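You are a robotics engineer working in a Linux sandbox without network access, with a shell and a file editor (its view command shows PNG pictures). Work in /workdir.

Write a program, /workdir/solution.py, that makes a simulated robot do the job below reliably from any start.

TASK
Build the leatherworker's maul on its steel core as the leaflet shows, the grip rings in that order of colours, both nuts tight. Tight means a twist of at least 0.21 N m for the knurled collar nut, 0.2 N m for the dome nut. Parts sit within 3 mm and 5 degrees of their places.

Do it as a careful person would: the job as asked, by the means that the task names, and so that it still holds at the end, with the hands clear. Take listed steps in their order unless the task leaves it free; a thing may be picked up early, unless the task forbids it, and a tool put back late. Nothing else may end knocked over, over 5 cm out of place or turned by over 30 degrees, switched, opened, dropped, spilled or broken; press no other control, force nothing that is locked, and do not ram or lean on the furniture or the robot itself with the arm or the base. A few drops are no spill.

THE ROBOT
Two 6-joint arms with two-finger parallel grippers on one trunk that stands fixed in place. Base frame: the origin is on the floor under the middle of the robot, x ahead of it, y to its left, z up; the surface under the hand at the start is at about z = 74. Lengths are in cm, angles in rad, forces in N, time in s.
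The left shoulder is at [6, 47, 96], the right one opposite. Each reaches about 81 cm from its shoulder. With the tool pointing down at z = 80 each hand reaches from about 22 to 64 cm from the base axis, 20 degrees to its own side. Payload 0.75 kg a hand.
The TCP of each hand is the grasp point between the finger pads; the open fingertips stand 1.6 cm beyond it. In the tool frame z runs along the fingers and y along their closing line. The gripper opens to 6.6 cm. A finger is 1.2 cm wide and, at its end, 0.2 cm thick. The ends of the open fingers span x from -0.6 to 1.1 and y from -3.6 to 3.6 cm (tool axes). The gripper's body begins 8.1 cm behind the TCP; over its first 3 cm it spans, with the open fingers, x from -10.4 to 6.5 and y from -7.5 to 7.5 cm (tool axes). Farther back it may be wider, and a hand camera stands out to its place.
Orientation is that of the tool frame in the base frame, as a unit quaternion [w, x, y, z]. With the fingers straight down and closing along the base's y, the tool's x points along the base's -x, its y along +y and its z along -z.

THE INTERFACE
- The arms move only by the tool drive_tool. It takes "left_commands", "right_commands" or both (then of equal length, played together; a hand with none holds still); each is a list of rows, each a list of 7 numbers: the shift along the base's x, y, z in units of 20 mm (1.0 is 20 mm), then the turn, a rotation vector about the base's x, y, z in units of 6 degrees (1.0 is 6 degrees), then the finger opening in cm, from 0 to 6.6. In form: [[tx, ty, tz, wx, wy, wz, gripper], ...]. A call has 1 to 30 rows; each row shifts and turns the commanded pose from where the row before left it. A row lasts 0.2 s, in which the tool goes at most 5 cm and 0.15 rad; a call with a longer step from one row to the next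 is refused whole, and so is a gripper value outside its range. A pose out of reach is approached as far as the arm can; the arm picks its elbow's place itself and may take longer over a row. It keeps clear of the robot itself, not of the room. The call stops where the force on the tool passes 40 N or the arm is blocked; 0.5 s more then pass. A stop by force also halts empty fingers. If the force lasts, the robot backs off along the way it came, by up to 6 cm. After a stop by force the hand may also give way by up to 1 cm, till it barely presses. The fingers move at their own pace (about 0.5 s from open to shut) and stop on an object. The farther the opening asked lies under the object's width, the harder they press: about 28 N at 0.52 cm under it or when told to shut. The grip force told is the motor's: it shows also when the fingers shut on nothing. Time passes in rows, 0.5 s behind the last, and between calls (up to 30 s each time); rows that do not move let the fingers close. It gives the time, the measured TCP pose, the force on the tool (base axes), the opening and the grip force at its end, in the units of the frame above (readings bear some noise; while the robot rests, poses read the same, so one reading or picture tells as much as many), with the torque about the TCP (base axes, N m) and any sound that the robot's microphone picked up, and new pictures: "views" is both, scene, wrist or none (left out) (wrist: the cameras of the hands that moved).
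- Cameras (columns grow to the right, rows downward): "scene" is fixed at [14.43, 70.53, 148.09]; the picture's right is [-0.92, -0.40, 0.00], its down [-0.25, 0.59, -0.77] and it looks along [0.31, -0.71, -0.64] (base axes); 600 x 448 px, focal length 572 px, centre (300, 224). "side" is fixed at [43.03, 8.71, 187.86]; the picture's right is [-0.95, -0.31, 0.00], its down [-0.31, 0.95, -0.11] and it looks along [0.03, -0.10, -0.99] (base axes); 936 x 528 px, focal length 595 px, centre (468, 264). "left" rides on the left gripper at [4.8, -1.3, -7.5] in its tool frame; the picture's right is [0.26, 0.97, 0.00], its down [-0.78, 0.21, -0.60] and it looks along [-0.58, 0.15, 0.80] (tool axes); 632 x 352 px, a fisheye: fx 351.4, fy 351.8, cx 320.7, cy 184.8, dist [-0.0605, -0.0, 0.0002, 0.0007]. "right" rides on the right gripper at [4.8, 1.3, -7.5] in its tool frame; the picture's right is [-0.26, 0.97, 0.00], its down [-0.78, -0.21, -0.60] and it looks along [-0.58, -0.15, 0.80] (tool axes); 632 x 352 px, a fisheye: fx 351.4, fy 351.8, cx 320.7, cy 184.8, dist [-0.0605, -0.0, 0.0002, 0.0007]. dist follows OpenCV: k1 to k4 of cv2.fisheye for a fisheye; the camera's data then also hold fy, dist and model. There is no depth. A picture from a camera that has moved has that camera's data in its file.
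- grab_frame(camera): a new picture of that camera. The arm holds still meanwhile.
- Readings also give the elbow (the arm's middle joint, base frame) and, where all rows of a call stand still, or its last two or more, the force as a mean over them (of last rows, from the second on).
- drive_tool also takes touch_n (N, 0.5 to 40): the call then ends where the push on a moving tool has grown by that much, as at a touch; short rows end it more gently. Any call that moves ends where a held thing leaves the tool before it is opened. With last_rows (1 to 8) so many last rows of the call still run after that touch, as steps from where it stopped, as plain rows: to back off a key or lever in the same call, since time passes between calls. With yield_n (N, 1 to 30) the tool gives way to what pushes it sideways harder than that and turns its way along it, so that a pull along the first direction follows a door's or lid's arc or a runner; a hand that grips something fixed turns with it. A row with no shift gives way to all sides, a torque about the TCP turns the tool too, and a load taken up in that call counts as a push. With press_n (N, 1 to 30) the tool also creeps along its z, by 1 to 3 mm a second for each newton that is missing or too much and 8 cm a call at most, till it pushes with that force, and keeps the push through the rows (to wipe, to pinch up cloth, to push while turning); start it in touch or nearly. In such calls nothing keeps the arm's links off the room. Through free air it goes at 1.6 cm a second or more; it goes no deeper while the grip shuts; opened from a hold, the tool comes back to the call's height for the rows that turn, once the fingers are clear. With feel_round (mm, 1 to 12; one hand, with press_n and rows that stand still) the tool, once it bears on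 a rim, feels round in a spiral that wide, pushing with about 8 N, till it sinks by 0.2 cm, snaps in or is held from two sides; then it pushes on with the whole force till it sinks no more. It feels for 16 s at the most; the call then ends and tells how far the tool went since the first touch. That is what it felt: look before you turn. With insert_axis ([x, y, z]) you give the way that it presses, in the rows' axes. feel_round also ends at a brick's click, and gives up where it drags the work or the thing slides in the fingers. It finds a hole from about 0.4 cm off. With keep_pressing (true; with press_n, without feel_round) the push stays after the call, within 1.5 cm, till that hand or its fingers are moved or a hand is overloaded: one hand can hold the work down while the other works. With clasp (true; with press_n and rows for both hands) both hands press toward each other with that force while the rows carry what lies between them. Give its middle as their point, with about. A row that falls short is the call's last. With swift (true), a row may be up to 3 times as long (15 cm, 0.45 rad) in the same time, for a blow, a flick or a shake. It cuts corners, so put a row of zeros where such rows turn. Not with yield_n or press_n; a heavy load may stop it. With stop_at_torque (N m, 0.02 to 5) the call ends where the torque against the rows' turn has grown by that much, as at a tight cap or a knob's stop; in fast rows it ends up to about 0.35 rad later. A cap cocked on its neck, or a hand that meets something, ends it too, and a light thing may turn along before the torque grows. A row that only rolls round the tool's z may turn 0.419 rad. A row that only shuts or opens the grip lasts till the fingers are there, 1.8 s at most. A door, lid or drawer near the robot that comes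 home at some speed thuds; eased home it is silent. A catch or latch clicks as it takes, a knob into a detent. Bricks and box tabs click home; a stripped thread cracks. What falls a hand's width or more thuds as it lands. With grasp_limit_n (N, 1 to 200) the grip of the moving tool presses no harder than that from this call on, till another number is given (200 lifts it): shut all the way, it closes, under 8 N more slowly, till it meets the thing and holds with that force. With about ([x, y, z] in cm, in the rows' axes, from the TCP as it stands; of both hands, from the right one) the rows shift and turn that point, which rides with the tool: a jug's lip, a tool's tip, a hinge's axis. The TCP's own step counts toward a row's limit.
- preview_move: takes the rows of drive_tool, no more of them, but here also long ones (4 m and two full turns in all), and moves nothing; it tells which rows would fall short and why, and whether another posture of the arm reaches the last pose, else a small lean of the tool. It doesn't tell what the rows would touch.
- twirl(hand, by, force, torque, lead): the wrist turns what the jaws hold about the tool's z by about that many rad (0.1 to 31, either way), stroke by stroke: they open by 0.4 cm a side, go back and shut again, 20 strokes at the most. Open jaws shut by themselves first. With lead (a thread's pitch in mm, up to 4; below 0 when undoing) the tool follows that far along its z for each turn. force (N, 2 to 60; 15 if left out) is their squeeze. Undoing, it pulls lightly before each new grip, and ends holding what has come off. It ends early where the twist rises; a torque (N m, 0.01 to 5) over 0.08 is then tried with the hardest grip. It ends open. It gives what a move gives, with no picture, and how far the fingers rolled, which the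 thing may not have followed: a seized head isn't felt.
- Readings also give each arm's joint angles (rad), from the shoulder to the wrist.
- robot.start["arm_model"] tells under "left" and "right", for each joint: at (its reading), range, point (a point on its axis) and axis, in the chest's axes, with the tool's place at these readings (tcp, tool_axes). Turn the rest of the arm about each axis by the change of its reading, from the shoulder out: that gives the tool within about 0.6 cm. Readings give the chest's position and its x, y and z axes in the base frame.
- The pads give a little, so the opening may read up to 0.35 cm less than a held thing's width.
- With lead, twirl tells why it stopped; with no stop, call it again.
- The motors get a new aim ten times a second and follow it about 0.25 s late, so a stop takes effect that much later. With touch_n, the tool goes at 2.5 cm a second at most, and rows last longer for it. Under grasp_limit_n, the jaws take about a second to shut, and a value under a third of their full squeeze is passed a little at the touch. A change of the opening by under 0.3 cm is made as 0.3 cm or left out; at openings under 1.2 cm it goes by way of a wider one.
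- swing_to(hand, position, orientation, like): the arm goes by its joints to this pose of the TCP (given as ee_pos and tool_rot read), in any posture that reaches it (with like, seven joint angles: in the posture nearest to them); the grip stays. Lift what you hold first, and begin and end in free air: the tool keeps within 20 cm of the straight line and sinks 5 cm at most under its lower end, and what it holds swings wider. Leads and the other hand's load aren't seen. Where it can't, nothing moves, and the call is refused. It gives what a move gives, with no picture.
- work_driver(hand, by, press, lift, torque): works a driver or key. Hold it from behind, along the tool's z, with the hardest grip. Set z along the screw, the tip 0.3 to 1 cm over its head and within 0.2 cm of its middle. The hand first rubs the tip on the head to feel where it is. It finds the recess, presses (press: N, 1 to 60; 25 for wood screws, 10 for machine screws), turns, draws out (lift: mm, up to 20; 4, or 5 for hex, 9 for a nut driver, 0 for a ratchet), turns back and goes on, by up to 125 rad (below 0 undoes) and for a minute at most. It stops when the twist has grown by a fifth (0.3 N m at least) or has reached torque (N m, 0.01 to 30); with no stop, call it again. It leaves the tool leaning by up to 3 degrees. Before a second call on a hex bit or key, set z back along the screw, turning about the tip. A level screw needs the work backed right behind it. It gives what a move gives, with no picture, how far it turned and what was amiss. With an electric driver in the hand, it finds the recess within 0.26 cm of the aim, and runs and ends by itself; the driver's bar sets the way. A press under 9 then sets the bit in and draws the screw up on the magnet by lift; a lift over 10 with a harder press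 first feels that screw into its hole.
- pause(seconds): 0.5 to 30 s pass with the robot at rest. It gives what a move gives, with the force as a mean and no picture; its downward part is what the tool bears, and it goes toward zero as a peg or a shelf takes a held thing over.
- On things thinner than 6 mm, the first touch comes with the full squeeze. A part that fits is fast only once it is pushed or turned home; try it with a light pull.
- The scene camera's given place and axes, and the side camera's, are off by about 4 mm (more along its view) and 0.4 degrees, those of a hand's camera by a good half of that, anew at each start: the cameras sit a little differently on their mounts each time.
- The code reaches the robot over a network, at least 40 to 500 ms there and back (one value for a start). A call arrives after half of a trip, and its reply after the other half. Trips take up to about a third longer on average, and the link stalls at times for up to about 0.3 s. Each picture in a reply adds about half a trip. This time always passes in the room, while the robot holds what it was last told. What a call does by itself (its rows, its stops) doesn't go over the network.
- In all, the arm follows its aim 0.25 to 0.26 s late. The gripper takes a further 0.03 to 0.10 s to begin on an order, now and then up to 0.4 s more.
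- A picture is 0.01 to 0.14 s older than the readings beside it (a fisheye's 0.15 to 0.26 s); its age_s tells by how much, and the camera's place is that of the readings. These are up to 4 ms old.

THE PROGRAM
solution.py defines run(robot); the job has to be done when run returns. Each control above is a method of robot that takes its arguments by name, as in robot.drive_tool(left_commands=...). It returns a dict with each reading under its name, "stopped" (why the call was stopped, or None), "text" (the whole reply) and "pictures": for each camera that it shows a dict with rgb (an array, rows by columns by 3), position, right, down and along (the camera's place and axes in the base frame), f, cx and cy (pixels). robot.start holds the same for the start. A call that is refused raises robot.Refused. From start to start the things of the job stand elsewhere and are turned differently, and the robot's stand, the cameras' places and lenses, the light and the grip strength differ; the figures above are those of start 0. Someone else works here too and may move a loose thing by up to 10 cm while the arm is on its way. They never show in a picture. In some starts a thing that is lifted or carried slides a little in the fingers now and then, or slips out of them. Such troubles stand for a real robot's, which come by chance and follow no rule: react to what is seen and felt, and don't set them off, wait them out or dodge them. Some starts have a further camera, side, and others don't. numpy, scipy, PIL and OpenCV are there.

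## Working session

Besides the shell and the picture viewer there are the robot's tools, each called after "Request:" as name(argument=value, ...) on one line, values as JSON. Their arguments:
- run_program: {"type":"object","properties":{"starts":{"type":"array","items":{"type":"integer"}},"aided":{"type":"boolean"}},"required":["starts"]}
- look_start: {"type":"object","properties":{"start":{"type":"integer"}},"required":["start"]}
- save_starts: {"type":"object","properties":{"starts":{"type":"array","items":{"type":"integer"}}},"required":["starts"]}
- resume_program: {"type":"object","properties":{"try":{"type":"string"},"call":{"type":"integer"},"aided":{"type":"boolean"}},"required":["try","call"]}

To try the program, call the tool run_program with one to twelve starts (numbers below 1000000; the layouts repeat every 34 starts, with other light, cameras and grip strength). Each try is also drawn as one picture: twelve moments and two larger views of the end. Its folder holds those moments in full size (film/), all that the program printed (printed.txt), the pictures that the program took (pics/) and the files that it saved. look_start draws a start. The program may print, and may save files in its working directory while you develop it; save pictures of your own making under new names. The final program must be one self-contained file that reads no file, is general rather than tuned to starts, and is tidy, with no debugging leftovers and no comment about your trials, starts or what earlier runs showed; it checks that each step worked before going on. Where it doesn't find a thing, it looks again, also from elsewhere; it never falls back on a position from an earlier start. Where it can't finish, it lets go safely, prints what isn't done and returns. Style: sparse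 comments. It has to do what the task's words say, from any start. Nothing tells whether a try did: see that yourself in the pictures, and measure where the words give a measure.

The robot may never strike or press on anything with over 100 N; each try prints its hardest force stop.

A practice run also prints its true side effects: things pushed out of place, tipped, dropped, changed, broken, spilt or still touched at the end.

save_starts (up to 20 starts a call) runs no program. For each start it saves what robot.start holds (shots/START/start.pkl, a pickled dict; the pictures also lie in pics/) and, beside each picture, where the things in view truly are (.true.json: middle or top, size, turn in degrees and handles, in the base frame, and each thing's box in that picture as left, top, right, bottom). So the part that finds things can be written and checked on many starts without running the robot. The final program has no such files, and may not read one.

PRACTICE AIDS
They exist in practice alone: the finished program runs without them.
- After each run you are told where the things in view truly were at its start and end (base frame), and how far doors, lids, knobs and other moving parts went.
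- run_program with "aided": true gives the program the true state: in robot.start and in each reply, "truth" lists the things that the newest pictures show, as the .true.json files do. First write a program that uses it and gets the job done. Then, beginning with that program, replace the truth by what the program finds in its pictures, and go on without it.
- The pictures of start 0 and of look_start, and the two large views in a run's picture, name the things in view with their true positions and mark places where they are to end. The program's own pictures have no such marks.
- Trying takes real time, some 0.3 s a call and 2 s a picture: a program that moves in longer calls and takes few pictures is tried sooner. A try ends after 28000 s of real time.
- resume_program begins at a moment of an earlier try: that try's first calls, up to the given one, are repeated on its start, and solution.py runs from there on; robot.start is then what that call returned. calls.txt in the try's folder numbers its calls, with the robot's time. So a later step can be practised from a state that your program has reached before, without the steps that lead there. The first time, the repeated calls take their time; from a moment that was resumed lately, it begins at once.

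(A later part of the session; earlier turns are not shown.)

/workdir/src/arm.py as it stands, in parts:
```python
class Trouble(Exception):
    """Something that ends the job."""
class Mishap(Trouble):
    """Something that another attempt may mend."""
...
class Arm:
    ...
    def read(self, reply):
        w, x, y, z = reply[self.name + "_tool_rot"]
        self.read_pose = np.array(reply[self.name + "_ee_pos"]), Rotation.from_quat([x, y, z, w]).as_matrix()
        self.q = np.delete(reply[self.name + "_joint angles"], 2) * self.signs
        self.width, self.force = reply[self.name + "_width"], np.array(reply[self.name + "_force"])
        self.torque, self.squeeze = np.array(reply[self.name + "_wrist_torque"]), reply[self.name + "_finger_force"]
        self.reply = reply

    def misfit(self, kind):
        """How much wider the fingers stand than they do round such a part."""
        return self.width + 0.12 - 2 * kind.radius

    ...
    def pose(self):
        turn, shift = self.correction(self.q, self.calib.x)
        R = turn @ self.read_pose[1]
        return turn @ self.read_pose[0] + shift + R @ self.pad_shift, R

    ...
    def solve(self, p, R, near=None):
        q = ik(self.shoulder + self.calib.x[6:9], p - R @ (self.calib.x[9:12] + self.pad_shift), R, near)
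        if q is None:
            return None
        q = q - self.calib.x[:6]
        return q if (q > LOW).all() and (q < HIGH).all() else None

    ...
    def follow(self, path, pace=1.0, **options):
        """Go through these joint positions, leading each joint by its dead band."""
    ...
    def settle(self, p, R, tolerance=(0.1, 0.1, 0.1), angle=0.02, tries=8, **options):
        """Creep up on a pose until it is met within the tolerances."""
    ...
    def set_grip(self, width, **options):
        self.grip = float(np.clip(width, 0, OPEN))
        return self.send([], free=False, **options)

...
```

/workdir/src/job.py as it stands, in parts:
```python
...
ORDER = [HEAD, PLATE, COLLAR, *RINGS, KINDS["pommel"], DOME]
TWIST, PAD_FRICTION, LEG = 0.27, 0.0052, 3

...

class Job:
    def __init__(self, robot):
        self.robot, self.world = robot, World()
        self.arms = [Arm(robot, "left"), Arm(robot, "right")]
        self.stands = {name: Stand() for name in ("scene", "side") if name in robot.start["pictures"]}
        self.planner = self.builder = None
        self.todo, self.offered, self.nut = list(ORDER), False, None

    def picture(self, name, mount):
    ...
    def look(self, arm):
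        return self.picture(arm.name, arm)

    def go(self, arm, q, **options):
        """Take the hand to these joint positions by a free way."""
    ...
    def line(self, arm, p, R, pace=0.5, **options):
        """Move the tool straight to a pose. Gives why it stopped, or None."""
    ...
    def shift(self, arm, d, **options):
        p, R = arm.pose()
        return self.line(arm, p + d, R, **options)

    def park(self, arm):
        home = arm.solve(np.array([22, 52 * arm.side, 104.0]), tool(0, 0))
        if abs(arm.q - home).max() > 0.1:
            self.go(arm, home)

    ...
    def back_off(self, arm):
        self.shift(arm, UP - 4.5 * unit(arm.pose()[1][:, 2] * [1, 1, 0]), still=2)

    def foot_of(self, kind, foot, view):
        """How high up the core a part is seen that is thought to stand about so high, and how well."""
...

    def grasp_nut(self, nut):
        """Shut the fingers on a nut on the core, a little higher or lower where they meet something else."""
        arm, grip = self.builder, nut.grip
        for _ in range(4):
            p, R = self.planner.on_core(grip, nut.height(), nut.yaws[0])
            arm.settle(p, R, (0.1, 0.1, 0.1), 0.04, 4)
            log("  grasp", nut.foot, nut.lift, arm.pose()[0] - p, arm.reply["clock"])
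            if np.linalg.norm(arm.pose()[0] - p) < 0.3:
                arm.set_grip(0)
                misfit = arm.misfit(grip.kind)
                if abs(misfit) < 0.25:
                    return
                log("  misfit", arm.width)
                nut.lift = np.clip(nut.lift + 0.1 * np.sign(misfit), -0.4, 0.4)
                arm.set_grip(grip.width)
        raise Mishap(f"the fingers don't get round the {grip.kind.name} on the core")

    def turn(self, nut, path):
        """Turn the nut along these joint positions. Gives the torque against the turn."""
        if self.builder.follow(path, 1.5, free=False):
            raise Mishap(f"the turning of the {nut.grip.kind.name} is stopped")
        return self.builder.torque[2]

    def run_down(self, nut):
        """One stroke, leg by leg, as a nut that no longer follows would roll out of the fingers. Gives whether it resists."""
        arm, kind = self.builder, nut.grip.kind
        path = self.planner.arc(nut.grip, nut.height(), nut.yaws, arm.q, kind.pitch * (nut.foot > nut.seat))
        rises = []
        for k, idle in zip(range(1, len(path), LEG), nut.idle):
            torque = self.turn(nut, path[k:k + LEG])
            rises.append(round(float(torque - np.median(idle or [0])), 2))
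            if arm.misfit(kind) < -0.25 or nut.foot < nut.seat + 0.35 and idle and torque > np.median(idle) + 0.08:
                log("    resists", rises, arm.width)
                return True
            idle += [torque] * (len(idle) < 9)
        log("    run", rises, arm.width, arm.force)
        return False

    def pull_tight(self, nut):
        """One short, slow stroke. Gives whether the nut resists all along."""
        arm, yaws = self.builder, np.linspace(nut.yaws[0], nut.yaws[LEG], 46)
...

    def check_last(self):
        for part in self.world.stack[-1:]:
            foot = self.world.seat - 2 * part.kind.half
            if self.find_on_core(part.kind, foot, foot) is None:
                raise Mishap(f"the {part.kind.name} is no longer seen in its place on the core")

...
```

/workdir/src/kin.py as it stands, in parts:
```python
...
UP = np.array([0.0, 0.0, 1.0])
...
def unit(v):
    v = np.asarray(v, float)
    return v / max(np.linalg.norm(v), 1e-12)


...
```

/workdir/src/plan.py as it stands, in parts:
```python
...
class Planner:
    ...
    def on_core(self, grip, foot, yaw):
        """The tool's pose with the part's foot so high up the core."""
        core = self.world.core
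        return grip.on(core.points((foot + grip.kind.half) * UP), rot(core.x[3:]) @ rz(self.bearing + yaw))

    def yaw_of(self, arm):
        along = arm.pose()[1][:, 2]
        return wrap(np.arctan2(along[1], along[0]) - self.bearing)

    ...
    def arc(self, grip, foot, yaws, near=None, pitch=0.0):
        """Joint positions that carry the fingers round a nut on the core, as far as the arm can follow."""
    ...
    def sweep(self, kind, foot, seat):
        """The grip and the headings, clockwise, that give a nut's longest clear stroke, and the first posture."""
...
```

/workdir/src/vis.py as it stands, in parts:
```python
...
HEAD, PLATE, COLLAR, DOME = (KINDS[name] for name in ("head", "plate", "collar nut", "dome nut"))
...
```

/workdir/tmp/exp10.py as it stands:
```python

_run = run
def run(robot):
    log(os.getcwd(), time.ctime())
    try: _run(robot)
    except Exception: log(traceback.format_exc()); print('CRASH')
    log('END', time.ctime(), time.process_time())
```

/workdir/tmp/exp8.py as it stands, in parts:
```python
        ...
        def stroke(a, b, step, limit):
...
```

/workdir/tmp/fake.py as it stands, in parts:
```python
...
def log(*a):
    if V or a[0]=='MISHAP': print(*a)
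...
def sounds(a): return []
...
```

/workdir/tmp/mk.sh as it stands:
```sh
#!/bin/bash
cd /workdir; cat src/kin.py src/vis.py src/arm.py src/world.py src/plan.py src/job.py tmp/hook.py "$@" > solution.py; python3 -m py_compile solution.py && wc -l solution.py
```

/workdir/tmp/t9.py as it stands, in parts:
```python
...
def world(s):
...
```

```bash
cd /workdir; python3 - <<'EOF'
s=open('src/job.py').read()
def rep(a,b):
    global s
    assert s.count(a)==1,a
    s=s.replace(a,b)
rep("np.array([22, 52 * arm.side, 104.0])","np.array([22, 2 + 50 * arm.side, 104.0])")
rep('''        self.shift(arm, UP - 4.5 * unit(arm.pose()[1][:, 2] * [1, 1, 0]), still=2)
''','''        p, R = arm.pose()
        ways = [up * UP - back * unit(R[:, 2] * [1, 1, 0]) for back in (4.5, 3.2, 2) for up in (1, 2.5, 0.2)]
        self.shift(arm, next((d for d in ways if arm.solve(p + d, R, arm.q) is not None), ways[0]), still=2)
''')
a=s.index('TWIST, PAD_FRICTION'); b=s.index('class Job:')
s=s[:a]+'''TWIST, PAD_FRICTION, LEG = 0.34, 0.0052, 3


class Nut:
    """A nut on the core: how the fingers turn it, the torque of its free run leg by leg, and the strokes it has resisted.

    On its seat it follows the fingers until they slide, and then creeps on by a share with each slow stroke.
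    """

    def __init__(self, planner, kind, foot):
        self.kind, self.foot, self.seat = kind, foot, planner.world.seat
        self.lift, self.slip, self.strokes = 0.0, 0.0, 0
        self.grip, self.yaws, self.posture = planner.sweep(kind, foot, self.seat)
        self.idle = [[] for _ in self.yaws[1::LEG]]
        log("sweep", np.degrees(self.grip.tilt), np.degrees(self.yaws[[0, -1]]))

    def height(self):
        return max(self.foot, self.seat) + self.lift

    def tight(self):
        return self.slip * (1 + (0.08 if self.kind is DOME else 0.04) * (self.strokes - 2)) >= TWIST and self.strokes > 3


'''+s[b:]
a=s.index('    def grasp_nut(self, nut):'); b=s.index('    def check_last(self):')
s=s[:a]+'''    def grasp_nut(self, nut):
        """Shut the fingers on a nut on the core, a little higher or lower where they meet something else."""
        arm = self.builder
        for _ in range(4):
            p, R = self.planner.on_core(nut.grip, nut.height(), nut.yaws[0])
            arm.settle(p, R, (0.1, 0.1, 0.1), 0.04, 4)
            log("  grasp", nut.foot, nut.lift, arm.pose()[0] - p, arm.reply["clock"])
            if np.linalg.norm(arm.pose()[0] - p) < 0.3:
                arm.set_grip(0)
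                if abs(arm.misfit(nut.kind)) < 0.25:
                    nut.slip = max(nut.slip, PAD_FRICTION * nut.kind.radius * arm.squeeze)
                    return
                log("  misfit", arm.width)
                nut.lift = np.clip(nut.lift + 0.1 * np.sign(arm.misfit(nut.kind)), -0.4, 0.4)
                arm.set_grip(nut.grip.width)
        raise Mishap(f"the fingers don't get round the {nut.kind.name} on the core")

    def turn(self, nut, path):
        """Turn the nut along these joint positions. Gives the torque against the turn."""
        if self.builder.follow(path, 1.5, free=False):
            raise Mishap(f"the turning of the {nut.kind.name} is stopped")
        return self.builder.torque[2]

    def run_down(self, nut):
        """A long stroke, in legs, since a nut that has stopped would roll out of the fingers. Gives whether it resists."""
        arm, near = self.builder, nut.foot < nut.seat + 0.35
        path = self.planner.arc(nut.grip, nut.height(), nut.yaws, arm.q, nut.kind.pitch * (nut.foot > nut.seat))
        rises = []
        for k, idle in zip(range(1, len(path), LEG), nut.idle):
            torque = self.turn(nut, path[k:k + LEG])
            rises.append(round(float(torque - np.median(idle or [0])), 2))
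            if arm.misfit(nut.kind) < -0.25 or near and idle and torque > np.median(idle) + 0.4 * nut.slip:
                log("    resists", rises, arm.width)
                return True
            if len(idle) < 9:
                idle.append(torque)
        log("    run", rises, arm.width, arm.force)
        nut.strokes = 0
        return False

    def pull_tight(self, nut):
        """A short, slow stroke. Gives whether the nut resists it."""
        arm, torques = self.builder, []
        path = self.planner.arc(nut.grip, nut.height(), np.linspace(nut.yaws[0], nut.yaws[LEG], 46), arm.q)
        for k in range(1, len(path), 15):
            torques.append(self.turn(nut, path[k:k + 15]))
            if arm.misfit(nut.kind) < -0.2:
                break
        log("    slow", np.array(torques) - np.median(nut.idle[0]), arm.width, arm.force, nut.slip, nut.strokes, sounds(arm))
        return np.mean(torques) > np.median(nut.idle[0] or torques) + 0.3 * nut.slip

    def tighten(self, nut):
        """Turn a nut down stroke by stroke, and on its seat until its twist is reckoned to be enough."""
        arm, planner, grip, kind = self.builder, self.planner, nut.grip, nut.kind
        p, R = planner.on_core(grip, nut.height(), nut.yaws[0])
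        arm.grip = grip.width
        self.go(arm, arm.solve(p - 4 * R[:, 2], R, nut.posture))
        self.line(arm, p, R, still=2)
        slow, unseen = 2 * (nut.strokes > 0), 0
        for _ in range(int(9 / kind.pitch / np.ptp(nut.yaws)) + 50):
            if not slow:
                seen, score = self.foot_of(kind, nut.foot, self.look(arm))
                nut.foot += 0.3 * np.clip(seen - nut.foot, -0.2, 0.2) * (score > 0.25)
                unseen = (unseen + 1) * (score < 0.1)
                if unseen > 2:
                    raise Mishap(f"the {kind.name} isn't seen on the core")
            self.grasp_nut(nut)
            start = planner.yaw_of(arm)
            if slow and self.pull_tight(nut):
                nut.foot, nut.strokes, slow = nut.seat, nut.strokes + 1, 2
            else:
                slow = slow - 1 if slow else 2 * self.run_down(nut)
                nut.foot -= kind.pitch * (start - planner.yaw_of(arm)) / (2 * np.pi)
            arm.set_grip(grip.width)
            if nut.tight():
                return self.back_off(arm)
            back = nut.yaws[nut.yaws > planner.yaw_of(arm) + 0.05][::-1]
            if arm.follow(planner.arc(grip, nut.height(), back, arm.q), 2, still=2):
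                raise Mishap(f"the hand catches on the {kind.name}")
        raise Trouble(f"the {kind.name} doesn't come tight")

'''+s[b:]
open('src/job.py','w').write(s)
EOF
cat > tmp/exp13.py <<'EOF'

def _truth(job, kind):
    T = job.robot.grab_frame(camera='scene').get('truth') if job.robot.start.get('truth') else None
    if not T: return
    T = T.get('things', T) if isinstance(T, dict) else T
    log('    true', [(t['name'].split()[-2], t['centre'], t.get('tilt'), t.get('yaw')) for n in (kind.name, 'core', 'pommel' if kind is DOME else 'plate') for t in T if n in t['name']])
_pull = Job.pull_tight
def pull_tight(self, nut):
    r = _pull(self, nut)
    if nut.strokes < 3 or nut.strokes % 3 == 0: _truth(self, nut.kind)
    return r
Job.pull_tight = pull_tight
_grasp = Job.grasp_nut
def grasp_nut(self, nut):
    arm = self.builder
    if nut.strokes == 3 and not hasattr(nut, 'empty'):
        nut.empty = []
        for n, step in ((46, 15), (4, 3), (4, 3)):
            path = self.planner.arc(nut.grip, nut.height(), np.linspace(nut.yaws[0], nut.yaws[LEG], n), arm.q)
            nut.empty += [self.turn(nut, path[k:k + step]) - np.median(nut.idle[0]) for k in range(1, n, step)]
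            arm.follow(self.planner.arc(nut.grip, nut.height(), nut.yaws[:LEG][::-1], arm.q), 2, still=2)
        log('    empty', np.array(nut.empty), 'idle', np.median(nut.idle[0]))
    _grasp(self, nut)
Job.grasp_nut = grasp_nut
EOF
timeout 300 python3 tmp/fake.py 24 2>&1 | tail -5; tmp/mk.sh tmp/exp13.py tmp/exp10.py
```

```text
24 left 0 calls 962 pics 165 clock 2101 cpu 19
1958 solution.py
```

Request:
run_program(starts=[75,84,89,94,90,91,95,77,68,97,72,80], aided=true)

```text
start 75: the program ran to its end; ended at 1834 s after 1151 calls; force stops 0; side effects: none; picture: runs/023_start75/film.png
truly, at the start (base frame, cm): maul head middle [40.6, -16.2, 78.5], turned -37.0 degrees; head plate middle [60.5, -17.9, 75.6], turned 63.0 degrees; leather grip ring middle [40.5, -8.1, 75.7], turned 88.0 degrees; leather grip ring middle [50.2, 14.3, 75.7], turned -54.0 degrees; leather grip ring middle [43.2, -41.2, 75.7], turned 47.0 degrees; leather grip ring middle [46.4, 5.3, 75.7], turned 129.0 degrees; leather grip ring middle [44.2, 24.4, 75.7], turned 70.0 degrees; leather grip ring middle [64.9, -42.9, 75.7], turned -62.0 degrees; leather grip ring middle [50.5, 21.7, 75.7], turned 135.0 degrees; leather grip ring middle [49.1, -44.9, 75.7], turned 85.0 degrees; leather grip ring middle [53.8, 5.8, 75.7], turned 31.0 degrees; brass pommel middle [59.9, -1.6, 75.6], turned 178.0 degrees; knurled collar nut middle [58.2, -9.3, 75.9], turned 11.0 degrees; dome nut middle [40.0, -31.8, 76.2], turned 81.0 degrees; maul core middle [51.0, -13.5, 86.0], turned -90.0 degrees
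truly, at the end (base frame, cm): maul head middle [51.0, -13.4, 79.5], turned 5.0 degrees; head plate middle [51.0, -13.4, 83.2], turned 83.0 degrees; leather grip ring middle [51.0, -13.5, 85.5], turned 116.0 degrees; leather grip ring middle [51.0, -13.5, 93.2], turned -142.0 degrees; leather grip ring middle [51.0, -13.5, 87.7], turned 56.0 degrees; leather grip ring middle [51.1, -13.5, 91.0], turned 86.0 degrees; leather grip ring middle [51.0, -13.5, 89.9], turned -9.0 degrees; leather grip ring middle [51.0, -13.5, 88.8], turned -48.0 degrees; leather grip ring middle [51.0, -13.5, 92.1], turned 90.0 degrees; leather grip ring middle [51.0, -13.5, 86.6], turned 127.0 degrees; leather grip ring middle [51.0, -13.5, 94.3], turned -23.0 degrees; brass pommel middle [51.0, -13.5, 95.3], turned 149.0 degrees; knurled collar nut middle [51.0, -13.5, 84.3], turned -102.0 degrees; dome nut middle [51.0, -13.5, 96.8], turned 65.0 degrees; balm tin middle [42.5, 54.6, 74.8], turned -85.0 degrees; brown mailer right inner wall middle [42.7, 64.2, 74.1], turned to 0.0 degrees (shut 90.0, open 0.0)
truly, parts that move: brown mailer right inner wall turns from 90 (shut) to 0 (open) degrees: 0 at the start, 0 to 0 on the way, 0 at the end
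The maul is built and both nuts are tight.

start 84: the program ran to its end; ended at 2458 s after 1269 calls; force stops 0; side effects: none; picture: runs/023_start84/film.png
truly, at the start (base frame, cm): maul head middle [61.8, 6.2, 78.5], turned 65.0 degrees; head plate middle [38.2, 11.0, 75.3], turned 163.0 degrees; leather grip ring middle [58.9, -28.2, 75.7], turned -139.0 degrees; leather grip ring middle [43.2, 26.2, 75.7], turned -180.0 degrees; leather grip ring middle [39.1, -10.4, 75.7], turned 127.0 degrees; leather grip ring middle [42.1, 17.5, 75.7], turned 5.0 degrees; leather grip ring middle [42.4, 32.2, 75.7], turned 35.0 degrees; leather grip ring middle [46.0, -32.9, 75.7], turned 121.0 degrees; leather grip ring middle [53.9, 32.8, 75.7], turned 160.0 degrees; leather grip ring middle [65.0, -26.1, 75.7], turned 28.0 degrees; leather grip ring middle [32.6, 27.6, 74.5], turned 111.0 degrees; brass pommel middle [52.5, -23.9, 75.6], turned -158.0 degrees; knurled collar nut middle [37.4, 4.1, 75.6], turned 88.0 degrees; dome nut middle [42.3, -22.5, 76.2], turned 25.0 degrees; maul core middle [51.0, -3.5, 86.0], turned -90.0 degrees; maul board middle [53.0, -3.5, 74.9], turned -90.0 degrees
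truly, at the end (base frame, cm): maul head middle [51.0, -3.5, 79.5], turned -135.0 degrees; head plate middle [51.0, -3.5, 83.2], turned 173.0 degrees; leather grip ring middle [50.9, -3.6, 85.5], turned -142.0 degrees; leather grip ring middle [50.9, -3.6, 93.2], turned 100.0 degrees; leather grip ring middle [51.0, -3.6, 87.7], turned 85.0 degrees; leather grip ring middle [51.0, -3.6, 91.0], turned -48.0 degrees; leather grip ring middle [50.9, -3.6, 92.1], turned 17.0 degrees; leather grip ring middle [51.0, -3.6, 88.8], turned 114.0 degrees; leather grip ring middle [51.0, -3.6, 89.9], turned 162.0 degrees; leather grip ring middle [51.0, -3.6, 86.6], turned 50.0 degrees; leather grip ring middle [51.0, -3.6, 94.3], turned -13.0 degrees; brass pommel middle [51.0, -3.6, 95.3], turned 155.0 degrees; knurled collar nut middle [50.9, -3.5, 84.3], turned -149.0 degrees; dome nut middle [50.9, -3.5, 96.8], turned 24.0 degrees; balm tin middle [42.5, 64.6, 74.8], turned -85.0 degrees; duster middle [54.5, 48.6, 75.9], its own corners [[47.9, 41.8, 74.2], [44.4, 50.1, 75.1], [61.9, 48.8, 74.1], [58.0, 40.1, 74.1]], 24% lying open
truly, parts that move: brown mailer right inner wall turns from 90 (shut) to 0 (open) degrees: 0 at the start, 0 to 0 on the way, 0 at the end
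The maul is built and both nuts are tight.

start 89: the program ran to its end; ended at 2355 s after 1363 calls; force stops 0; side effects: none; picture: runs/023_start89/film.png
truly, at the start (base frame, cm): maul head middle [62.0, -4.6, 78.5], turned -134.0 degrees; head plate middle [52.5, -27.3, 75.6], turned 22.0 degrees; leather grip ring middle [40.8, -30.0, 75.7], turned 172.0 degrees; leather grip ring middle [46.0, 21.5, 75.7], turned -150.0 degrees; leather grip ring middle [37.1, -22.1, 74.5], turned -4.0 degrees; leather grip ring middle [58.0, 20.7, 75.7], turned 0.0 degrees; leather grip ring middle [44.4, 5.6, 75.7], turned -2.0 degrees; leather grip ring middle [39.7, -38.1, 75.7], turned 169.0 degrees; leather grip ring middle [41.8, 14.8, 75.7], turned -35.0 degrees; leather grip ring middle [40.9, -7.3, 75.7], turned 139.0 degrees; leather grip ring middle [53.6, 9.2, 75.7], turned 11.0 degrees; brass pommel middle [64.6, -41.0, 75.6], turned -76.0 degrees; knurled collar nut middle [52.9, -7.1, 75.9], turned -101.0 degrees; dome nut middle [60.0, -19.6, 76.2], turned -90.0 degrees; maul core middle [51.0, -13.5, 86.0], turned -90.0 degrees; maul board middle [53.0, -13.5, 74.9], turned -90.0 degrees
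truly, at the end (base frame, cm): maul head middle [50.9, -13.6, 79.5], turned -75.0 degrees; head plate middle [50.9, -13.6, 83.2], turned 31.0 degrees; leather grip ring middle [50.9, -13.5, 85.5], turned -168.0 degrees; leather grip ring middle [50.9, -13.6, 93.2], turned 158.0 degrees; leather grip ring middle [50.9, -13.5, 89.9], turned 12.0 degrees; leather grip ring middle [50.9, -13.5, 91.0], turned -67.0 degrees; leather grip ring middle [50.9, -13.5, 87.7], turned -39.0 degrees; leather grip ring middle [50.9, -13.5, 88.8], turned 88.0 degrees; leather grip ring middle [50.9, -13.6, 92.1], turned -65.0 degrees; leather grip ring middle [51.0, -13.5, 86.6], turned 156.0 degrees; leather grip ring middle [50.9, -13.6, 94.3], turned -55.0 degrees; brass pommel middle [50.9, -13.6, 95.3], turned -84.0 degrees; knurled collar nut middle [50.9, -13.5, 84.3], turned -60.0 degrees; dome nut middle [50.9, -13.5, 96.8], turned -159.0 degrees; balm tin middle [42.5, 54.6, 74.8], turned -85.0 degrees; brown mailer right inner wall middle [42.7, 64.2, 74.1], turned to 0.0 degrees (shut 90.0, open 0.0)
truly, parts that move: brown mailer right inner wall turns from 90 (shut) to 0 (open) degrees: 0 at the start, 0 to 0 on the way, 0 at the end
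The maul is built and both nuts are tight.

start 94: the program ran to its end; ended at 2156 s after 1153 calls; force stops 0; side effects: none; picture: runs/023_start94/film.png
truly, at the start (base frame, cm): maul head middle [38.0, 4.6, 76.8], turned -88.0 degrees; head plate middle [47.4, -10.7, 75.6], turned -139.0 degrees; leather grip ring middle [52.0, -35.8, 75.7], turned -166.0 degrees; leather grip ring middle [53.3, 29.1, 75.7], turned -75.0 degrees; leather grip ring middle [60.1, -37.9, 75.7], turned 84.0 degrees; leather grip ring middle [56.8, 22.4, 75.7], turned 30.0 degrees; leather grip ring middle [43.4, 20.0, 75.4], turned -68.0 degrees; leather grip ring middle [71.6, -39.7, 75.7], turned -50.0 degrees; leather grip ring middle [62.7, 27.3, 75.7], turned -4.0 degrees; leather grip ring middle [63.7, -13.9, 75.7], turned -59.0 degrees; leather grip ring middle [58.0, 11.7, 75.7], turned 22.0 degrees; brass pommel middle [57.7, -24.5, 75.6], turned -67.0 degrees; knurled collar nut middle [54.5, -17.1, 75.9], turned -17.0 degrees; dome nut middle [64.5, -3.6, 76.2], turned 97.0 degrees; maul core middle [56.0, -8.5, 86.0], turned -90.0 degrees; maul board middle [58.0, -8.5, 74.9], turned -90.0 degrees
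truly, at the end (base frame, cm): maul head middle [55.8, -8.5, 79.5], turned -167.0 degrees; head plate middle [55.9, -8.5, 83.2], turned -101.0 degrees; leather grip ring middle [55.9, -8.6, 85.5], turned -167.0 degrees; leather grip ring middle [55.9, -8.5, 93.2], turned -148.0 degrees; leather grip ring middle [55.9, -8.5, 87.7], turned 113.0 degrees; leather grip ring middle [55.9, -8.5, 91.0], turned -22.0 degrees; leather grip ring middle [55.9, -8.5, 92.1], turned -132.0 degrees; leather grip ring middle [55.9, -8.5, 88.8], turned -42.0 degrees; leather grip ring middle [55.9, -8.5, 89.9], turned -16.0 degrees; leather grip ring middle [55.9, -8.5, 86.6], turned -70.0 degrees; leather grip ring middle [55.9, -8.6, 94.3], turned -29.0 degrees; brass pommel middle [55.9, -8.5, 95.3], turned -60.0 degrees; knurled collar nut middle [55.9, -8.5, 84.3], turned -41.0 degrees; dome nut middle [64.4, -3.6, 76.2], turned 97.0 degrees; balm tin middle [47.5, 59.6, 74.8], turned -85.0 degrees; brown mailer right inner wall middle [47.7, 69.2, 74.1], turned to 0.0 degrees (shut 90.0, open 0.0)
truly, parts that move: brown mailer right inner wall turns from 90 (shut) to 0 (open) degrees: 0 at the start, 0 to 0 on the way, 0 at the end
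Stopped: no hand can get at the dome nut. Not done: dome nut.

start 90: the program ran to its end; ended at 2157 s after 1349 calls; force stops 0; side effects: none; picture: runs/023_start90/film.png
truly, at the start (base frame, cm): maul head middle [56.7, 9.7, 78.5], turned 110.0 degrees; head plate middle [38.7, -5.8, 75.5], turned 118.0 degrees; leather grip ring middle [59.4, 3.2, 75.7], turned 176.0 degrees; leather grip ring middle [37.5, 18.0, 75.1], turned 15.0 degrees; leather grip ring middle [46.4, -28.9, 75.7], turned 81.0 degrees; leather grip ring middle [54.9, 23.6, 75.7], turned 169.0 degrees; leather grip ring middle [57.0, 17.2, 75.7], turned -100.0 degrees; leather grip ring middle [50.0, -23.7, 75.7], turned 94.0 degrees; leather grip ring middle [59.8, 31.5, 75.7], turned 139.0 degrees; leather grip ring middle [41.2, -13.2, 75.7], turned -29.0 degrees; leather grip ring middle [51.6, 31.3, 75.7], turned -132.0 degrees; brass pommel middle [38.6, -19.2, 75.4], turned -44.0 degrees; knurled collar nut middle [59.6, -21.8, 75.9], turned 42.0 degrees; dome nut middle [71.3, -27.3, 75.0], turned 33.0 degrees; maul core middle [51.0, -3.5, 86.0], turned -90.0 degrees; maul board middle [53.0, -3.5, 74.9], turned -90.0 degrees
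truly, at the end (base frame, cm): maul head middle [51.1, -3.5, 79.5], turned 90.0 degrees; head plate middle [51.1, -3.5, 83.2], turned 54.0 degrees; leather grip ring middle [51.1, -3.5, 94.3], turned -178.0 degrees; leather grip ring middle [51.1, -3.5, 93.2], turned -135.0 degrees; leather grip ring middle [51.1, -3.5, 87.7], turned 91.0 degrees; leather grip ring middle [51.1, -3.5, 91.0], turned 98.0 degrees; leather grip ring middle [51.1, -3.5, 89.9], turned 165.0 degrees; leather grip ring middle [51.1, -3.5, 88.8], turned 62.0 degrees; leather grip ring middle [51.1, -3.5, 92.1], turned 85.0 degrees; leather grip ring middle [51.1, -3.5, 86.6], turned -16.0 degrees; leather grip ring middle [51.0, -3.5, 85.5], turned -175.0 degrees; brass pommel middle [51.1, -3.5, 95.3], turned -173.0 degrees; knurled collar nut middle [51.0, -3.5, 84.3], turned 19.0 degrees; dome nut middle [51.0, -3.5, 96.8], turned -34.0 degrees; balm tin middle [42.5, 64.6, 74.8], turned -85.0 degrees; brown mailer right inner wall middle [42.7, 74.2, 74.1], turned to 0.0 degrees (shut 90.0, open 0.0)
truly, parts that move: brown mailer right inner wall turns from 90 (shut) to 0 (open) degrees: 0 at the start, 0 to 0 on the way, 0 at the end
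The maul is built and both nuts are tight.

start 91: the program ran to its end; ended at 2177 s after 1355 calls; force stops 0; side effects: none; picture: runs/023_start91/film.png
truly, at the start (base frame, cm): maul head middle [59.3, 1.1, 78.5], turned 66.0 degrees; head plate middle [38.2, -12.7, 75.3], turned 149.0 degrees; leather grip ring middle [53.8, -9.6, 75.7], turned -42.0 degrees; leather grip ring middle [46.0, 28.9, 75.7], turned 6.0 degrees; leather grip ring middle [68.5, -26.9, 75.1], turned -100.0 degrees; leather grip ring middle [57.5, 31.8, 75.7], turned 118.0 degrees; leather grip ring middle [50.0, 35.1, 75.4], turned -172.0 degrees; leather grip ring middle [54.6, -33.6, 75.7], turned -122.0 degrees; leather grip ring middle [57.5, 24.3, 75.7], turned -123.0 degrees; leather grip ring middle [52.7, -20.7, 75.7], turned -55.0 degrees; leather grip ring middle [45.9, 18.6, 75.7], turned 25.0 degrees; brass pommel middle [58.3, 10.3, 75.6], turned 28.0 degrees; knurled collar nut middle [37.4, 1.7, 75.6], turned -87.0 degrees; dome nut middle [63.1, -29.5, 76.2], turned -32.0 degrees; maul core middle [51.0, -3.5, 86.0], turned -90.0 degrees; maul board middle [53.0, -3.5, 74.9], turned -90.0 degrees
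truly, at the end (base frame, cm): maul head middle [51.1, -3.5, 79.5], turned -73.0 degrees; head plate middle [51.0, -3.5, 83.2], turned 132.0 degrees; leather grip ring middle [51.0, -3.4, 85.5], turned -114.0 degrees; leather grip ring middle [51.1, -3.5, 93.2], turned -95.0 degrees; leather grip ring middle [51.0, -3.4, 87.7], turned -90.0 degrees; leather grip ring middle [51.0, -3.5, 91.0], turned 59.0 degrees; leather grip ring middle [51.0, -3.4, 92.1], turned -34.0 degrees; leather grip ring middle [51.0, -3.4, 88.8], turned -154.0 degrees; leather grip ring middle [51.0, -3.4, 89.9], turned 140.0 degrees; leather grip ring middle [51.0, -3.4, 86.6], turned -32.0 degrees; leather grip ring middle [51.1, -3.5, 94.3], turned -35.0 degrees; brass pommel middle [51.1, -3.5, 95.3], turned 17.0 degrees; knurled collar nut middle [51.0, -3.5, 84.3], turned 51.0 degrees; dome nut middle [51.0, -3.5, 96.8], turned -61.0 degrees; balm tin middle [42.5, 64.6, 74.8], turned -85.0 degrees; brown mailer right inner wall middle [42.7, 74.2, 74.1], turned to 0.0 degrees (shut 90.0, open 0.0)
truly, parts that move: brown mailer right inner wall turns from 90 (shut) to 0 (open) degrees: 0 at the start, 0 to 0 on the way, 0 at the end
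The maul is built and both nuts are tight.

start 95: the program ran to its end; ended at 2230 s after 1379 calls; force stops 0; side effects: none; picture: runs/023_start95/film.png
truly, at the start (base frame, cm): maul head middle [33.2, -11.0, 76.8], turned -87.0 degrees; head plate middle [41.5, -0.8, 75.6], turned -85.0 degrees; leather grip ring middle [59.6, -14.7, 75.7], turned -5.0 degrees; leather grip ring middle [40.8, 29.7, 75.7], turned -101.0 degrees; leather grip ring middle [41.9, -33.1, 75.7], turned -67.0 degrees; leather grip ring middle [38.5, 19.6, 75.5], turned -158.0 degrees; leather grip ring middle [50.4, 32.0, 75.7], turned -103.0 degrees; leather grip ring middle [52.0, -34.0, 75.7], turned 106.0 degrees; leather grip ring middle [45.1, 18.1, 75.7], turned 43.0 degrees; leather grip ring middle [47.4, -16.6, 75.7], turned 124.0 degrees; leather grip ring middle [59.4, 26.3, 75.7], turned -150.0 degrees; brass pommel middle [61.8, -5.6, 75.6], turned -145.0 degrees; knurled collar nut middle [67.9, -32.0, 75.4], turned 15.0 degrees; dome nut middle [61.2, -31.1, 76.2], turned -2.0 degrees; maul core middle [51.0, -3.5, 86.0], turned -90.0 degrees; maul board middle [53.0, -3.5, 74.9], turned -90.0 degrees
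truly, at the end (base frame, cm): maul head middle [50.9, -3.5, 79.5], turned -92.0 degrees; head plate middle [50.9, -3.5, 83.2], turned -44.0 degrees; leather grip ring middle [50.9, -3.5, 85.5], turned -9.0 degrees; leather grip ring middle [50.9, -3.5, 93.2], turned 151.0 degrees; leather grip ring middle [50.9, -3.5, 87.7], turned -73.0 degrees; leather grip ring middle [50.9, -3.5, 91.0], turned 123.0 degrees; leather grip ring middle [50.9, -3.5, 92.1], turned -124.0 degrees; leather grip ring middle [50.9, -3.5, 88.8], turned 99.0 degrees; leather grip ring middle [50.9, -3.5, 89.9], turned -19.0 degrees; leather grip ring middle [50.9, -3.5, 86.6], turned 94.0 degrees; leather grip ring middle [50.9, -3.5, 94.3], turned 104.0 degrees; brass pommel middle [50.9, -3.5, 95.3], turned 172.0 degrees; knurled collar nut middle [50.9, -3.5, 84.3], turned 43.0 degrees; dome nut middle [50.9, -3.5, 96.8], turned -18.0 degrees; balm tin middle [42.5, 64.6, 74.8], turned -85.0 degrees; brown mailer right inner wall middle [42.7, 74.2, 74.1], turned to 0.0 degrees (shut 90.0, open 0.0)
truly, parts that move: brown mailer right inner wall turns from 90 (shut) to 0 (open) degrees: 0 at the start, 0 to 0 on the way, 0 at the end
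The maul is built and both nuts are tight.

start 77: the program ran to its end; ended at 2783 s after 1579 calls; force stops 0; side effects: none; picture: runs/023_start77/film.png
truly, at the start (base frame, cm): maul head middle [60.4, -23.5, 78.5], turned 166.0 degrees; head plate middle [54.3, 4.4, 75.6], turned -73.0 degrees; leather grip ring middle [43.4, -25.4, 75.4], turned 87.0 degrees; leather grip ring middle [46.7, 22.2, 75.7], turned 163.0 degrees; leather grip ring middle [64.7, -41.2, 75.7], turned 120.0 degrees; leather grip ring middle [61.7, 25.0, 75.5], turned 20.0 degrees; leather grip ring middle [53.7, 19.4, 75.7], turned -93.0 degrees; leather grip ring middle [62.4, -9.6, 75.7], turned -170.0 degrees; leather grip ring middle [46.6, 16.5, 75.7], turned 163.0 degrees; leather grip ring middle [43.4, -17.9, 75.4], turned -178.0 degrees; leather grip ring middle [60.5, 7.0, 75.7], turned 94.0 degrees; brass pommel middle [71.1, -44.4, 75.6], turned -87.0 degrees; knurled collar nut middle [48.2, -22.1, 75.9], turned 2.0 degrees; dome nut middle [51.6, -31.3, 76.2], turned -146.0 degrees; maul core middle [56.0, -13.5, 86.0], turned -90.0 degrees; maul board middle [58.0, -13.5, 74.9], turned -90.0 degrees
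truly, at the end (base frame, cm): maul head middle [56.2, -13.4, 79.5], turned 142.0 degrees; head plate middle [56.2, -13.4, 83.2], turned -55.0 degrees; leather grip ring middle [56.2, -13.4, 85.5], turned 128.0 degrees; leather grip ring middle [56.2, -13.4, 93.2], turned 94.0 degrees; leather grip ring middle [56.2, -13.4, 87.7], turned 124.0 degrees; leather grip ring middle [56.2, -13.4, 91.0], turned -129.0 degrees; leather grip ring middle [56.2, -13.4, 89.9], turned -168.0 degrees; leather grip ring middle [56.2, -13.4, 88.8], turned -164.0 degrees; leather grip ring middle [56.2, -13.4, 92.1], turned 60.0 degrees; leather grip ring middle [56.1, -13.4, 86.6], turned 155.0 degrees; leather grip ring middle [56.2, -13.5, 94.3], turned 67.0 degrees; brass pommel middle [56.1, -13.5, 95.3], turned -107.0 degrees; knurled collar nut middle [56.1, -13.4, 84.3], turned -46.0 degrees; dome nut middle [56.1, -13.4, 96.8], turned -174.0 degrees; balm tin middle [47.5, 54.6, 74.8], turned -85.0 degrees; brown mailer right front ear middle [38.5, 73.6, 74.1], turned to -0.0 degrees (shut 90.0, open 0.0)
truly, parts that move: brown mailer right front ear turns from 90 (shut) to 0 (open) degrees: -0 at the start, -0 to -0 on the way, -0 at the end; brown mailer right inner wall turns from 90 (shut) to 0 (open) degrees: 0 at the start, 0 to 0 on the way, 0 at the end
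The maul is built and both nuts are tight.

start 68: the program ran to its end; ended at 2296 s after 1440 calls; force stops 0; side effects: none; picture: runs/023_start68/film.png
truly, at the start (base frame, cm): maul head middle [61.4, 9.3, 78.5], turned -111.0 degrees; head plate middle [52.8, 9.4, 75.6], turned 115.0 degrees; leather grip ring middle [43.4, 0.8, 75.7], turned 146.0 degrees; leather grip ring middle [39.4, 27.6, 75.7], turned -46.0 degrees; leather grip ring middle [42.4, -5.4, 75.7], turned -6.0 degrees; leather grip ring middle [56.9, 31.8, 75.7], turned 120.0 degrees; leather grip ring middle [42.9, 16.1, 75.7], turned -43.0 degrees; leather grip ring middle [50.7, -18.2, 75.7], turned 13.0 degrees; leather grip ring middle [32.3, 13.4, 74.5], turned 107.0 degrees; leather grip ring middle [57.8, -1.4, 75.7], turned 136.0 degrees; leather grip ring middle [46.7, 29.4, 75.7], turned -125.0 degrees; brass pommel middle [38.5, -17.1, 75.3], turned -30.0 degrees; knurled collar nut middle [47.1, -26.5, 75.9], turned 38.0 degrees; dome nut middle [71.2, -34.2, 75.0], turned -18.0 degrees; maul core middle [51.0, -3.5, 86.0], turned -90.0 degrees; maul board middle [53.0, -3.5, 74.9], turned -90.0 degrees
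truly, at the end (base frame, cm): maul head middle [50.9, -3.5, 79.5], turned 151.0 degrees; head plate middle [51.0, -3.5, 83.2], turned 37.0 degrees; leather grip ring middle [50.9, -3.5, 85.5], turned 122.0 degrees; leather grip ring middle [50.9, -3.5, 86.6], turned -104.0 degrees; leather grip ring middle [50.9, -3.5, 89.9], turned -35.0 degrees; leather grip ring middle [51.0, -3.5, 91.0], turned 77.0 degrees; leather grip ring middle [51.0, -3.5, 92.1], turned -89.0 degrees; leather grip ring middle [50.9, -3.5, 88.8], turned -22.0 degrees; leather grip ring middle [50.9, -3.5, 87.7], turned 75.0 degrees; leather grip ring middle [51.0, -3.5, 93.2], turned 84.0 degrees; leather grip ring middle [51.0, -3.5, 94.3], turned 135.0 degrees; brass pommel middle [51.0, -3.5, 95.3], turned 163.0 degrees; knurled collar nut middle [51.0, -3.5, 84.3], turned 26.0 degrees; dome nut middle [51.0, -3.5, 96.8], turned 30.0 degrees; balm tin middle [42.5, 64.6, 74.8], turned -85.0 degrees; duster middle [54.5, 48.6, 75.9], its own corners [[48.0, 41.7, 74.2], [44.4, 50.0, 75.1], [61.9, 48.8, 74.1], [58.1, 40.1, 74.1]], 24% lying open
truly, parts that move: brown mailer right inner wall turns from 90 (shut) to 0 (open) degrees: 0 at the start, 0 to 0 on the way, 0 at the end
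The maul is built and both nuts are tight.

start 97: the program ran to its end; ended at 1895 s after 1209 calls; force stops 0; side effects: none; picture: runs/023_start97/film.png
truly, at the start (base frame, cm): maul head middle [32.8, 10.6, 76.8], turned -87.0 degrees; head plate middle [59.1, -4.3, 75.6], turned 176.0 degrees; leather grip ring middle [53.0, 9.7, 75.7], turned -40.0 degrees; leather grip ring middle [57.1, 33.4, 75.7], turned 21.0 degrees; leather grip ring middle [51.2, -16.4, 75.7], turned 66.0 degrees; leather grip ring middle [52.0, 16.0, 75.7], turned 40.0 degrees; leather grip ring middle [39.3, 31.8, 75.7], turned -47.0 degrees; leather grip ring middle [65.5, -29.5, 75.7], turned 52.0 degrees; leather grip ring middle [45.3, 18.0, 75.7], turned 84.0 degrees; leather grip ring middle [42.3, -30.1, 75.7], turned -3.0 degrees; leather grip ring middle [49.4, 32.8, 75.7], turned -62.0 degrees; brass pommel middle [41.8, -18.8, 75.6], turned -150.0 degrees; knurled collar nut middle [56.5, -33.6, 75.9], turned -83.0 degrees; dome nut middle [40.5, -13.3, 76.2], turned -21.0 degrees; maul core middle [51.0, -3.5, 86.0], turned -90.0 degrees; maul board middle [53.0, -3.5, 74.9], turned -90.0 degrees
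truly, at the end (base frame, cm): maul head middle [51.2, -3.4, 79.5], turned 171.0 degrees; head plate middle [51.2, -3.3, 83.2], turned 123.0 degrees; leather grip ring middle [51.2, -3.4, 85.5], turned -93.0 degrees; leather grip ring middle [51.1, -3.4, 93.2], turned -105.0 degrees; leather grip ring middle [51.2, -3.4, 87.7], turned 66.0 degrees; leather grip ring middle [51.1, -3.4, 91.0], turned -32.0 degrees; leather grip ring middle [51.1, -3.4, 92.1], turned -131.0 degrees; leather grip ring middle [51.2, -3.4, 88.8], turned 87.0 degrees; leather grip ring middle [51.1, -3.4, 89.9], turned 16.0 degrees; leather grip ring middle [51.1, -3.4, 86.6], turned 10.0 degrees; leather grip ring middle [51.1, -3.4, 94.3], turned -91.0 degrees; brass pommel middle [51.2, -3.4, 95.3], turned -152.0 degrees; knurled collar nut middle [51.2, -3.4, 84.3], turned 18.0 degrees; dome nut middle [51.2, -3.4, 96.8], turned -24.0 degrees; balm tin middle [42.5, 64.6, 74.8], turned -85.0 degrees; brown mailer right inner wall middle [42.7, 74.2, 74.1], turned to 0.0 degrees (shut 90.0, open 0.0)
truly, parts that move: brown mailer right inner wall turns from 90 (shut) to 0 (open) degrees: 0 at the start, 0 to 0 on the way, 0 at the end
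The maul is built and both nuts are tight.

start 72: the program ran to its end; ended at 2442 s after 1250 calls; force stops 0; side effects: none; picture: runs/023_start72/film.png
truly, at the start (base frame, cm): maul head middle [33.5, -12.6, 76.8], turned 85.0 degrees; head plate middle [43.1, 8.5, 75.6], turned 29.0 degrees; leather grip ring middle [61.2, -5.7, 75.7], turned 65.0 degrees; leather grip ring middle [55.2, 16.7, 75.7], turned 7.0 degrees; leather grip ring middle [67.9, -28.3, 75.3], turned -28.0 degrees; leather grip ring middle [44.9, 31.5, 75.7], turned -17.0 degrees; leather grip ring middle [59.1, 35.0, 75.5], turned 82.0 degrees; leather grip ring middle [59.7, -26.3, 75.7], turned -120.0 degrees; leather grip ring middle [55.0, 27.4, 75.7], turned 16.0 degrees; leather grip ring middle [53.9, -25.1, 75.7], turned -56.0 degrees; leather grip ring middle [44.6, 18.7, 75.7], turned 101.0 degrees; brass pommel middle [49.6, -12.9, 75.6], turned 158.0 degrees; knurled collar nut middle [39.3, -27.7, 75.9], turned 90.0 degrees; dome nut middle [39.3, -3.2, 76.2], turned -15.0 degrees; maul core middle [51.0, -3.5, 86.0], turned -90.0 degrees; maul board middle [53.0, -3.5, 74.9], turned -90.0 degrees
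truly, at the end (base frame, cm): maul head middle [51.0, -3.5, 79.5], turned 134.0 degrees; head plate middle [50.9, -3.5, 83.2], turned -24.0 degrees; leather grip ring middle [51.0, -3.5, 85.5], turned 21.0 degrees; leather grip ring middle [51.0, -3.4, 93.2], turned -81.0 degrees; leather grip ring middle [51.0, -3.5, 87.7], turned -17.0 degrees; leather grip ring middle [51.0, -3.5, 91.0], turned -58.0 degrees; leather grip ring middle [51.0, -3.5, 92.1], turned -91.0 degrees; leather grip ring middle [51.0, -3.5, 88.8], turned -123.0 degrees; leather grip ring middle [51.0, -3.5, 89.9], turned -43.0 degrees; leather grip ring middle [51.0, -3.5, 86.6], turned -34.0 degrees; leather grip ring middle [51.0, -3.5, 94.3], turned 47.0 degrees; brass pommel middle [51.0, -3.5, 95.3], turned 118.0 degrees; knurled collar nut middle [51.0, -3.5, 84.3], turned 70.0 degrees; dome nut middle [51.0, -3.5, 96.8], turned -73.0 degrees; balm tin middle [42.5, 64.6, 74.8], turned -85.0 degrees; brown mailer right inner wall middle [42.7, 74.2, 74.1], turned to 0.0 degrees (shut 90.0, open 0.0)
truly, parts that move: brown mailer right inner wall turns from 90 (shut) to 0 (open) degrees: 0 at the start, 0 to 0 on the way, 0 at the end
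The maul is built and both nuts are tight.

start 80: the program ran to its end; ended at 1862 s after 1171 calls; force stops 0; side effects: none; picture: runs/023_start80/film.png
truly, at the start (base frame, cm): maul head middle [55.8, -1.6, 78.5], turned -5.0 degrees; head plate middle [43.8, -0.9, 75.6], turned 123.0 degrees; leather grip ring middle [35.2, -33.9, 74.5], turned 50.0 degrees; leather grip ring middle [40.0, 13.8, 75.7], turned 121.0 degrees; leather grip ring middle [52.8, -43.2, 75.7], turned -81.0 degrees; leather grip ring middle [53.9, 6.4, 75.7], turned 162.0 degrees; leather grip ring middle [40.0, 5.5, 75.7], turned 81.0 degrees; leather grip ring middle [38.5, -18.1, 75.5], turned -83.0 degrees; leather grip ring middle [57.6, 12.2, 75.7], turned -24.0 degrees; leather grip ring middle [44.6, -18.0, 75.7], turned 98.0 degrees; leather grip ring middle [56.8, 22.3, 75.7], turned -81.0 degrees; brass pommel middle [64.6, -39.7, 75.6], turned 133.0 degrees; knurled collar nut middle [44.6, -9.0, 75.9], turned -18.0 degrees; dome nut middle [48.5, -30.0, 76.2], turned 176.0 degrees; maul core middle [51.0, -13.5, 86.0], turned -90.0 degrees; maul board middle [53.0, -13.5, 74.9], turned -90.0 degrees
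truly, at the end (base frame, cm): maul head middle [51.0, -13.5, 79.5], turned -2.0 degrees; head plate middle [51.1, -13.5, 83.2], turned 164.0 degrees; leather grip ring middle [51.1, -13.5, 85.5], turned 51.0 degrees; leather grip ring middle [51.0, -13.5, 93.2], turned 56.0 degrees; leather grip ring middle [51.0, -13.5, 89.9], turned -55.0 degrees; leather grip ring middle [51.0, -13.5, 88.8], turned 152.0 degrees; leather grip ring middle [51.0, -13.5, 87.7], turned 34.0 degrees; leather grip ring middle [51.0, -13.5, 91.0], turned 111.0 degrees; leather grip ring middle [51.0, -13.5, 92.1], turned -85.0 degrees; leather grip ring middle [51.0, -13.5, 86.6], turned 115.0 degrees; leather grip ring middle [51.0, -13.5, 94.3], turned -125.0 degrees; brass pommel middle [51.0, -13.5, 95.3], turned 139.0 degrees; knurled collar nut middle [51.0, -13.5, 84.3], turned 26.0 degrees; dome nut middle [51.0, -13.5, 96.8], turned 144.0 degrees; balm tin middle [42.5, 54.6, 74.8], turned -85.0 degrees; brown mailer right inner wall middle [42.7, 64.2, 74.1], turned to 0.0 degrees (shut 90.0, open 0.0)
truly, parts that move: brown mailer right inner wall turns from 90 (shut) to 0 (open) degrees: 0 at the start, 0 to 0 on the way, 0 at the end
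The maul is built and both nuts are tight.
```

```bash
cd /workdir; for r in 75 84 89 94 90 91 95 77 68 97 72 80; do echo "== $r $(grep END runs/023_start$r/log.txt)"; grep -E "Mishap:|Trouble:|Error|  cut|astray|again|refused|misfit" runs/023_start$r/log.txt | cut -c1-150 | sed 's/<run_path>.//' | uniq -c | head -12; done
```

```text
== 75 END Thu Dec 31 18:13:48 2026 159.59
      1 Mishap: the plate isn't where it was
      1   astray [ 0.56  0.26  1.65 -1.35 -0.12  1.33] [ 0.56  0.2   1.67 -1.14 -0.13  1.13]
== 84 END Thu Dec 31 18:52:09 2026 59.18
      1 Mishap: the dome nut's thread doesn't catch
== 89 END Thu Dec 31 18:48:46 2026 62.49
      1   cut stopped in row 10 (right hand): the held thing left the tool; the commanded pose is now the measured one [ 0.48  0.54  1.02  0.26  1.19 -0.75] [
      1 Mishap: the right arm was stopped: stopped in row 10 (right hand): the held thing left the tool; the commanded pose is now the measured one
      1   again [ 0.32  0.21  1.82  1.12  0.81 -1.72] [ 0.32  0.24  1.82  1.12  0.8  -1.72]
      1   cut stopped in row 11 (right hand): the held thing left the tool; the commanded pose is now the measured one [ 0.5   0.5   1.1   0.32  1.19 -0.86] [
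      1 Mishap: the right arm was stopped: stopped in row 11 (right hand): the held thing left the tool; the commanded pose is now the measured one
== 94 END Thu Dec 31 17:59:38 2026 113.64
      1 Mishap: the red ring isn't where it was
      1 Mishap: the left arm was stopped: stopped (left hand): the held thing left the tool; the commanded pose is now the measured one
      7 Mishap: no hand can get at the dome nut
== 90 END Thu Dec 31 18:31:20 2026 76.1
      1 Mishap: the head isn't between the fingers
== 91 END Thu Dec 31 18:37:20 2026 62.49
      1   cut stopped in row 2 (right hand): the held thing left the tool; the commanded pose is now the measured one [ 0.55  1.02  0.73  0.78  1.26 -1.59] [ 
      1 Mishap: the red ring isn't where it was
== 95 END Thu Dec 31 18:47:22 2026 60.58
      1 Mishap: the beige ring isn't between the fingers
== 77 END Thu Dec 31 18:51:07 2026 166.93
      1 Mishap: the fingers don't get round the red ring
      1   cut stopped in row 5 (right hand): the held thing left the tool; the commanded pose is now the measured one [ 0.43  0.6   1.87  0.21 -0.41 -0.1 ] [ 
      1 Mishap: the head has slipped out
      1 Mishap: the black ring can't be put on as it is held
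      1   misfit 3.45
      1   astray [ 0.04  0.12  1.69 -1.21 -0.13  0.9 ] [ 0.05  0.08  1.73 -0.96 -0.13  0.66]
== 68 END Thu Dec 31 18:38:52 2026 60.02
      1   misfit 2.83
      1   astray [ 0.2   0.13  1.73 -1.08 -0.11  0.77] [ 0.19  0.09  1.76 -0.91 -0.11  0.63]
== 97 END Thu Dec 31 18:28:54 2026 56.42
      1 Mishap: the head doesn't slide down the core
== 72 END Thu Dec 31 18:52:51 2026 58.13
      1   astray [ 0.49  0.69  1.35 -0.34 -0.15 -0.03] [ 0.48  0.66  1.34 -0.52 -0.13  0.14]
      1 Mishap: the black ring isn't where it was
      1   astray [ 0.24  0.16  1.8  -0.63 -0.14  0.34] [ 0.23  0.11  1.76 -0.92 -0.1   0.61]
== 80 END Thu Dec 31 18:15:50 2026 50.35
```

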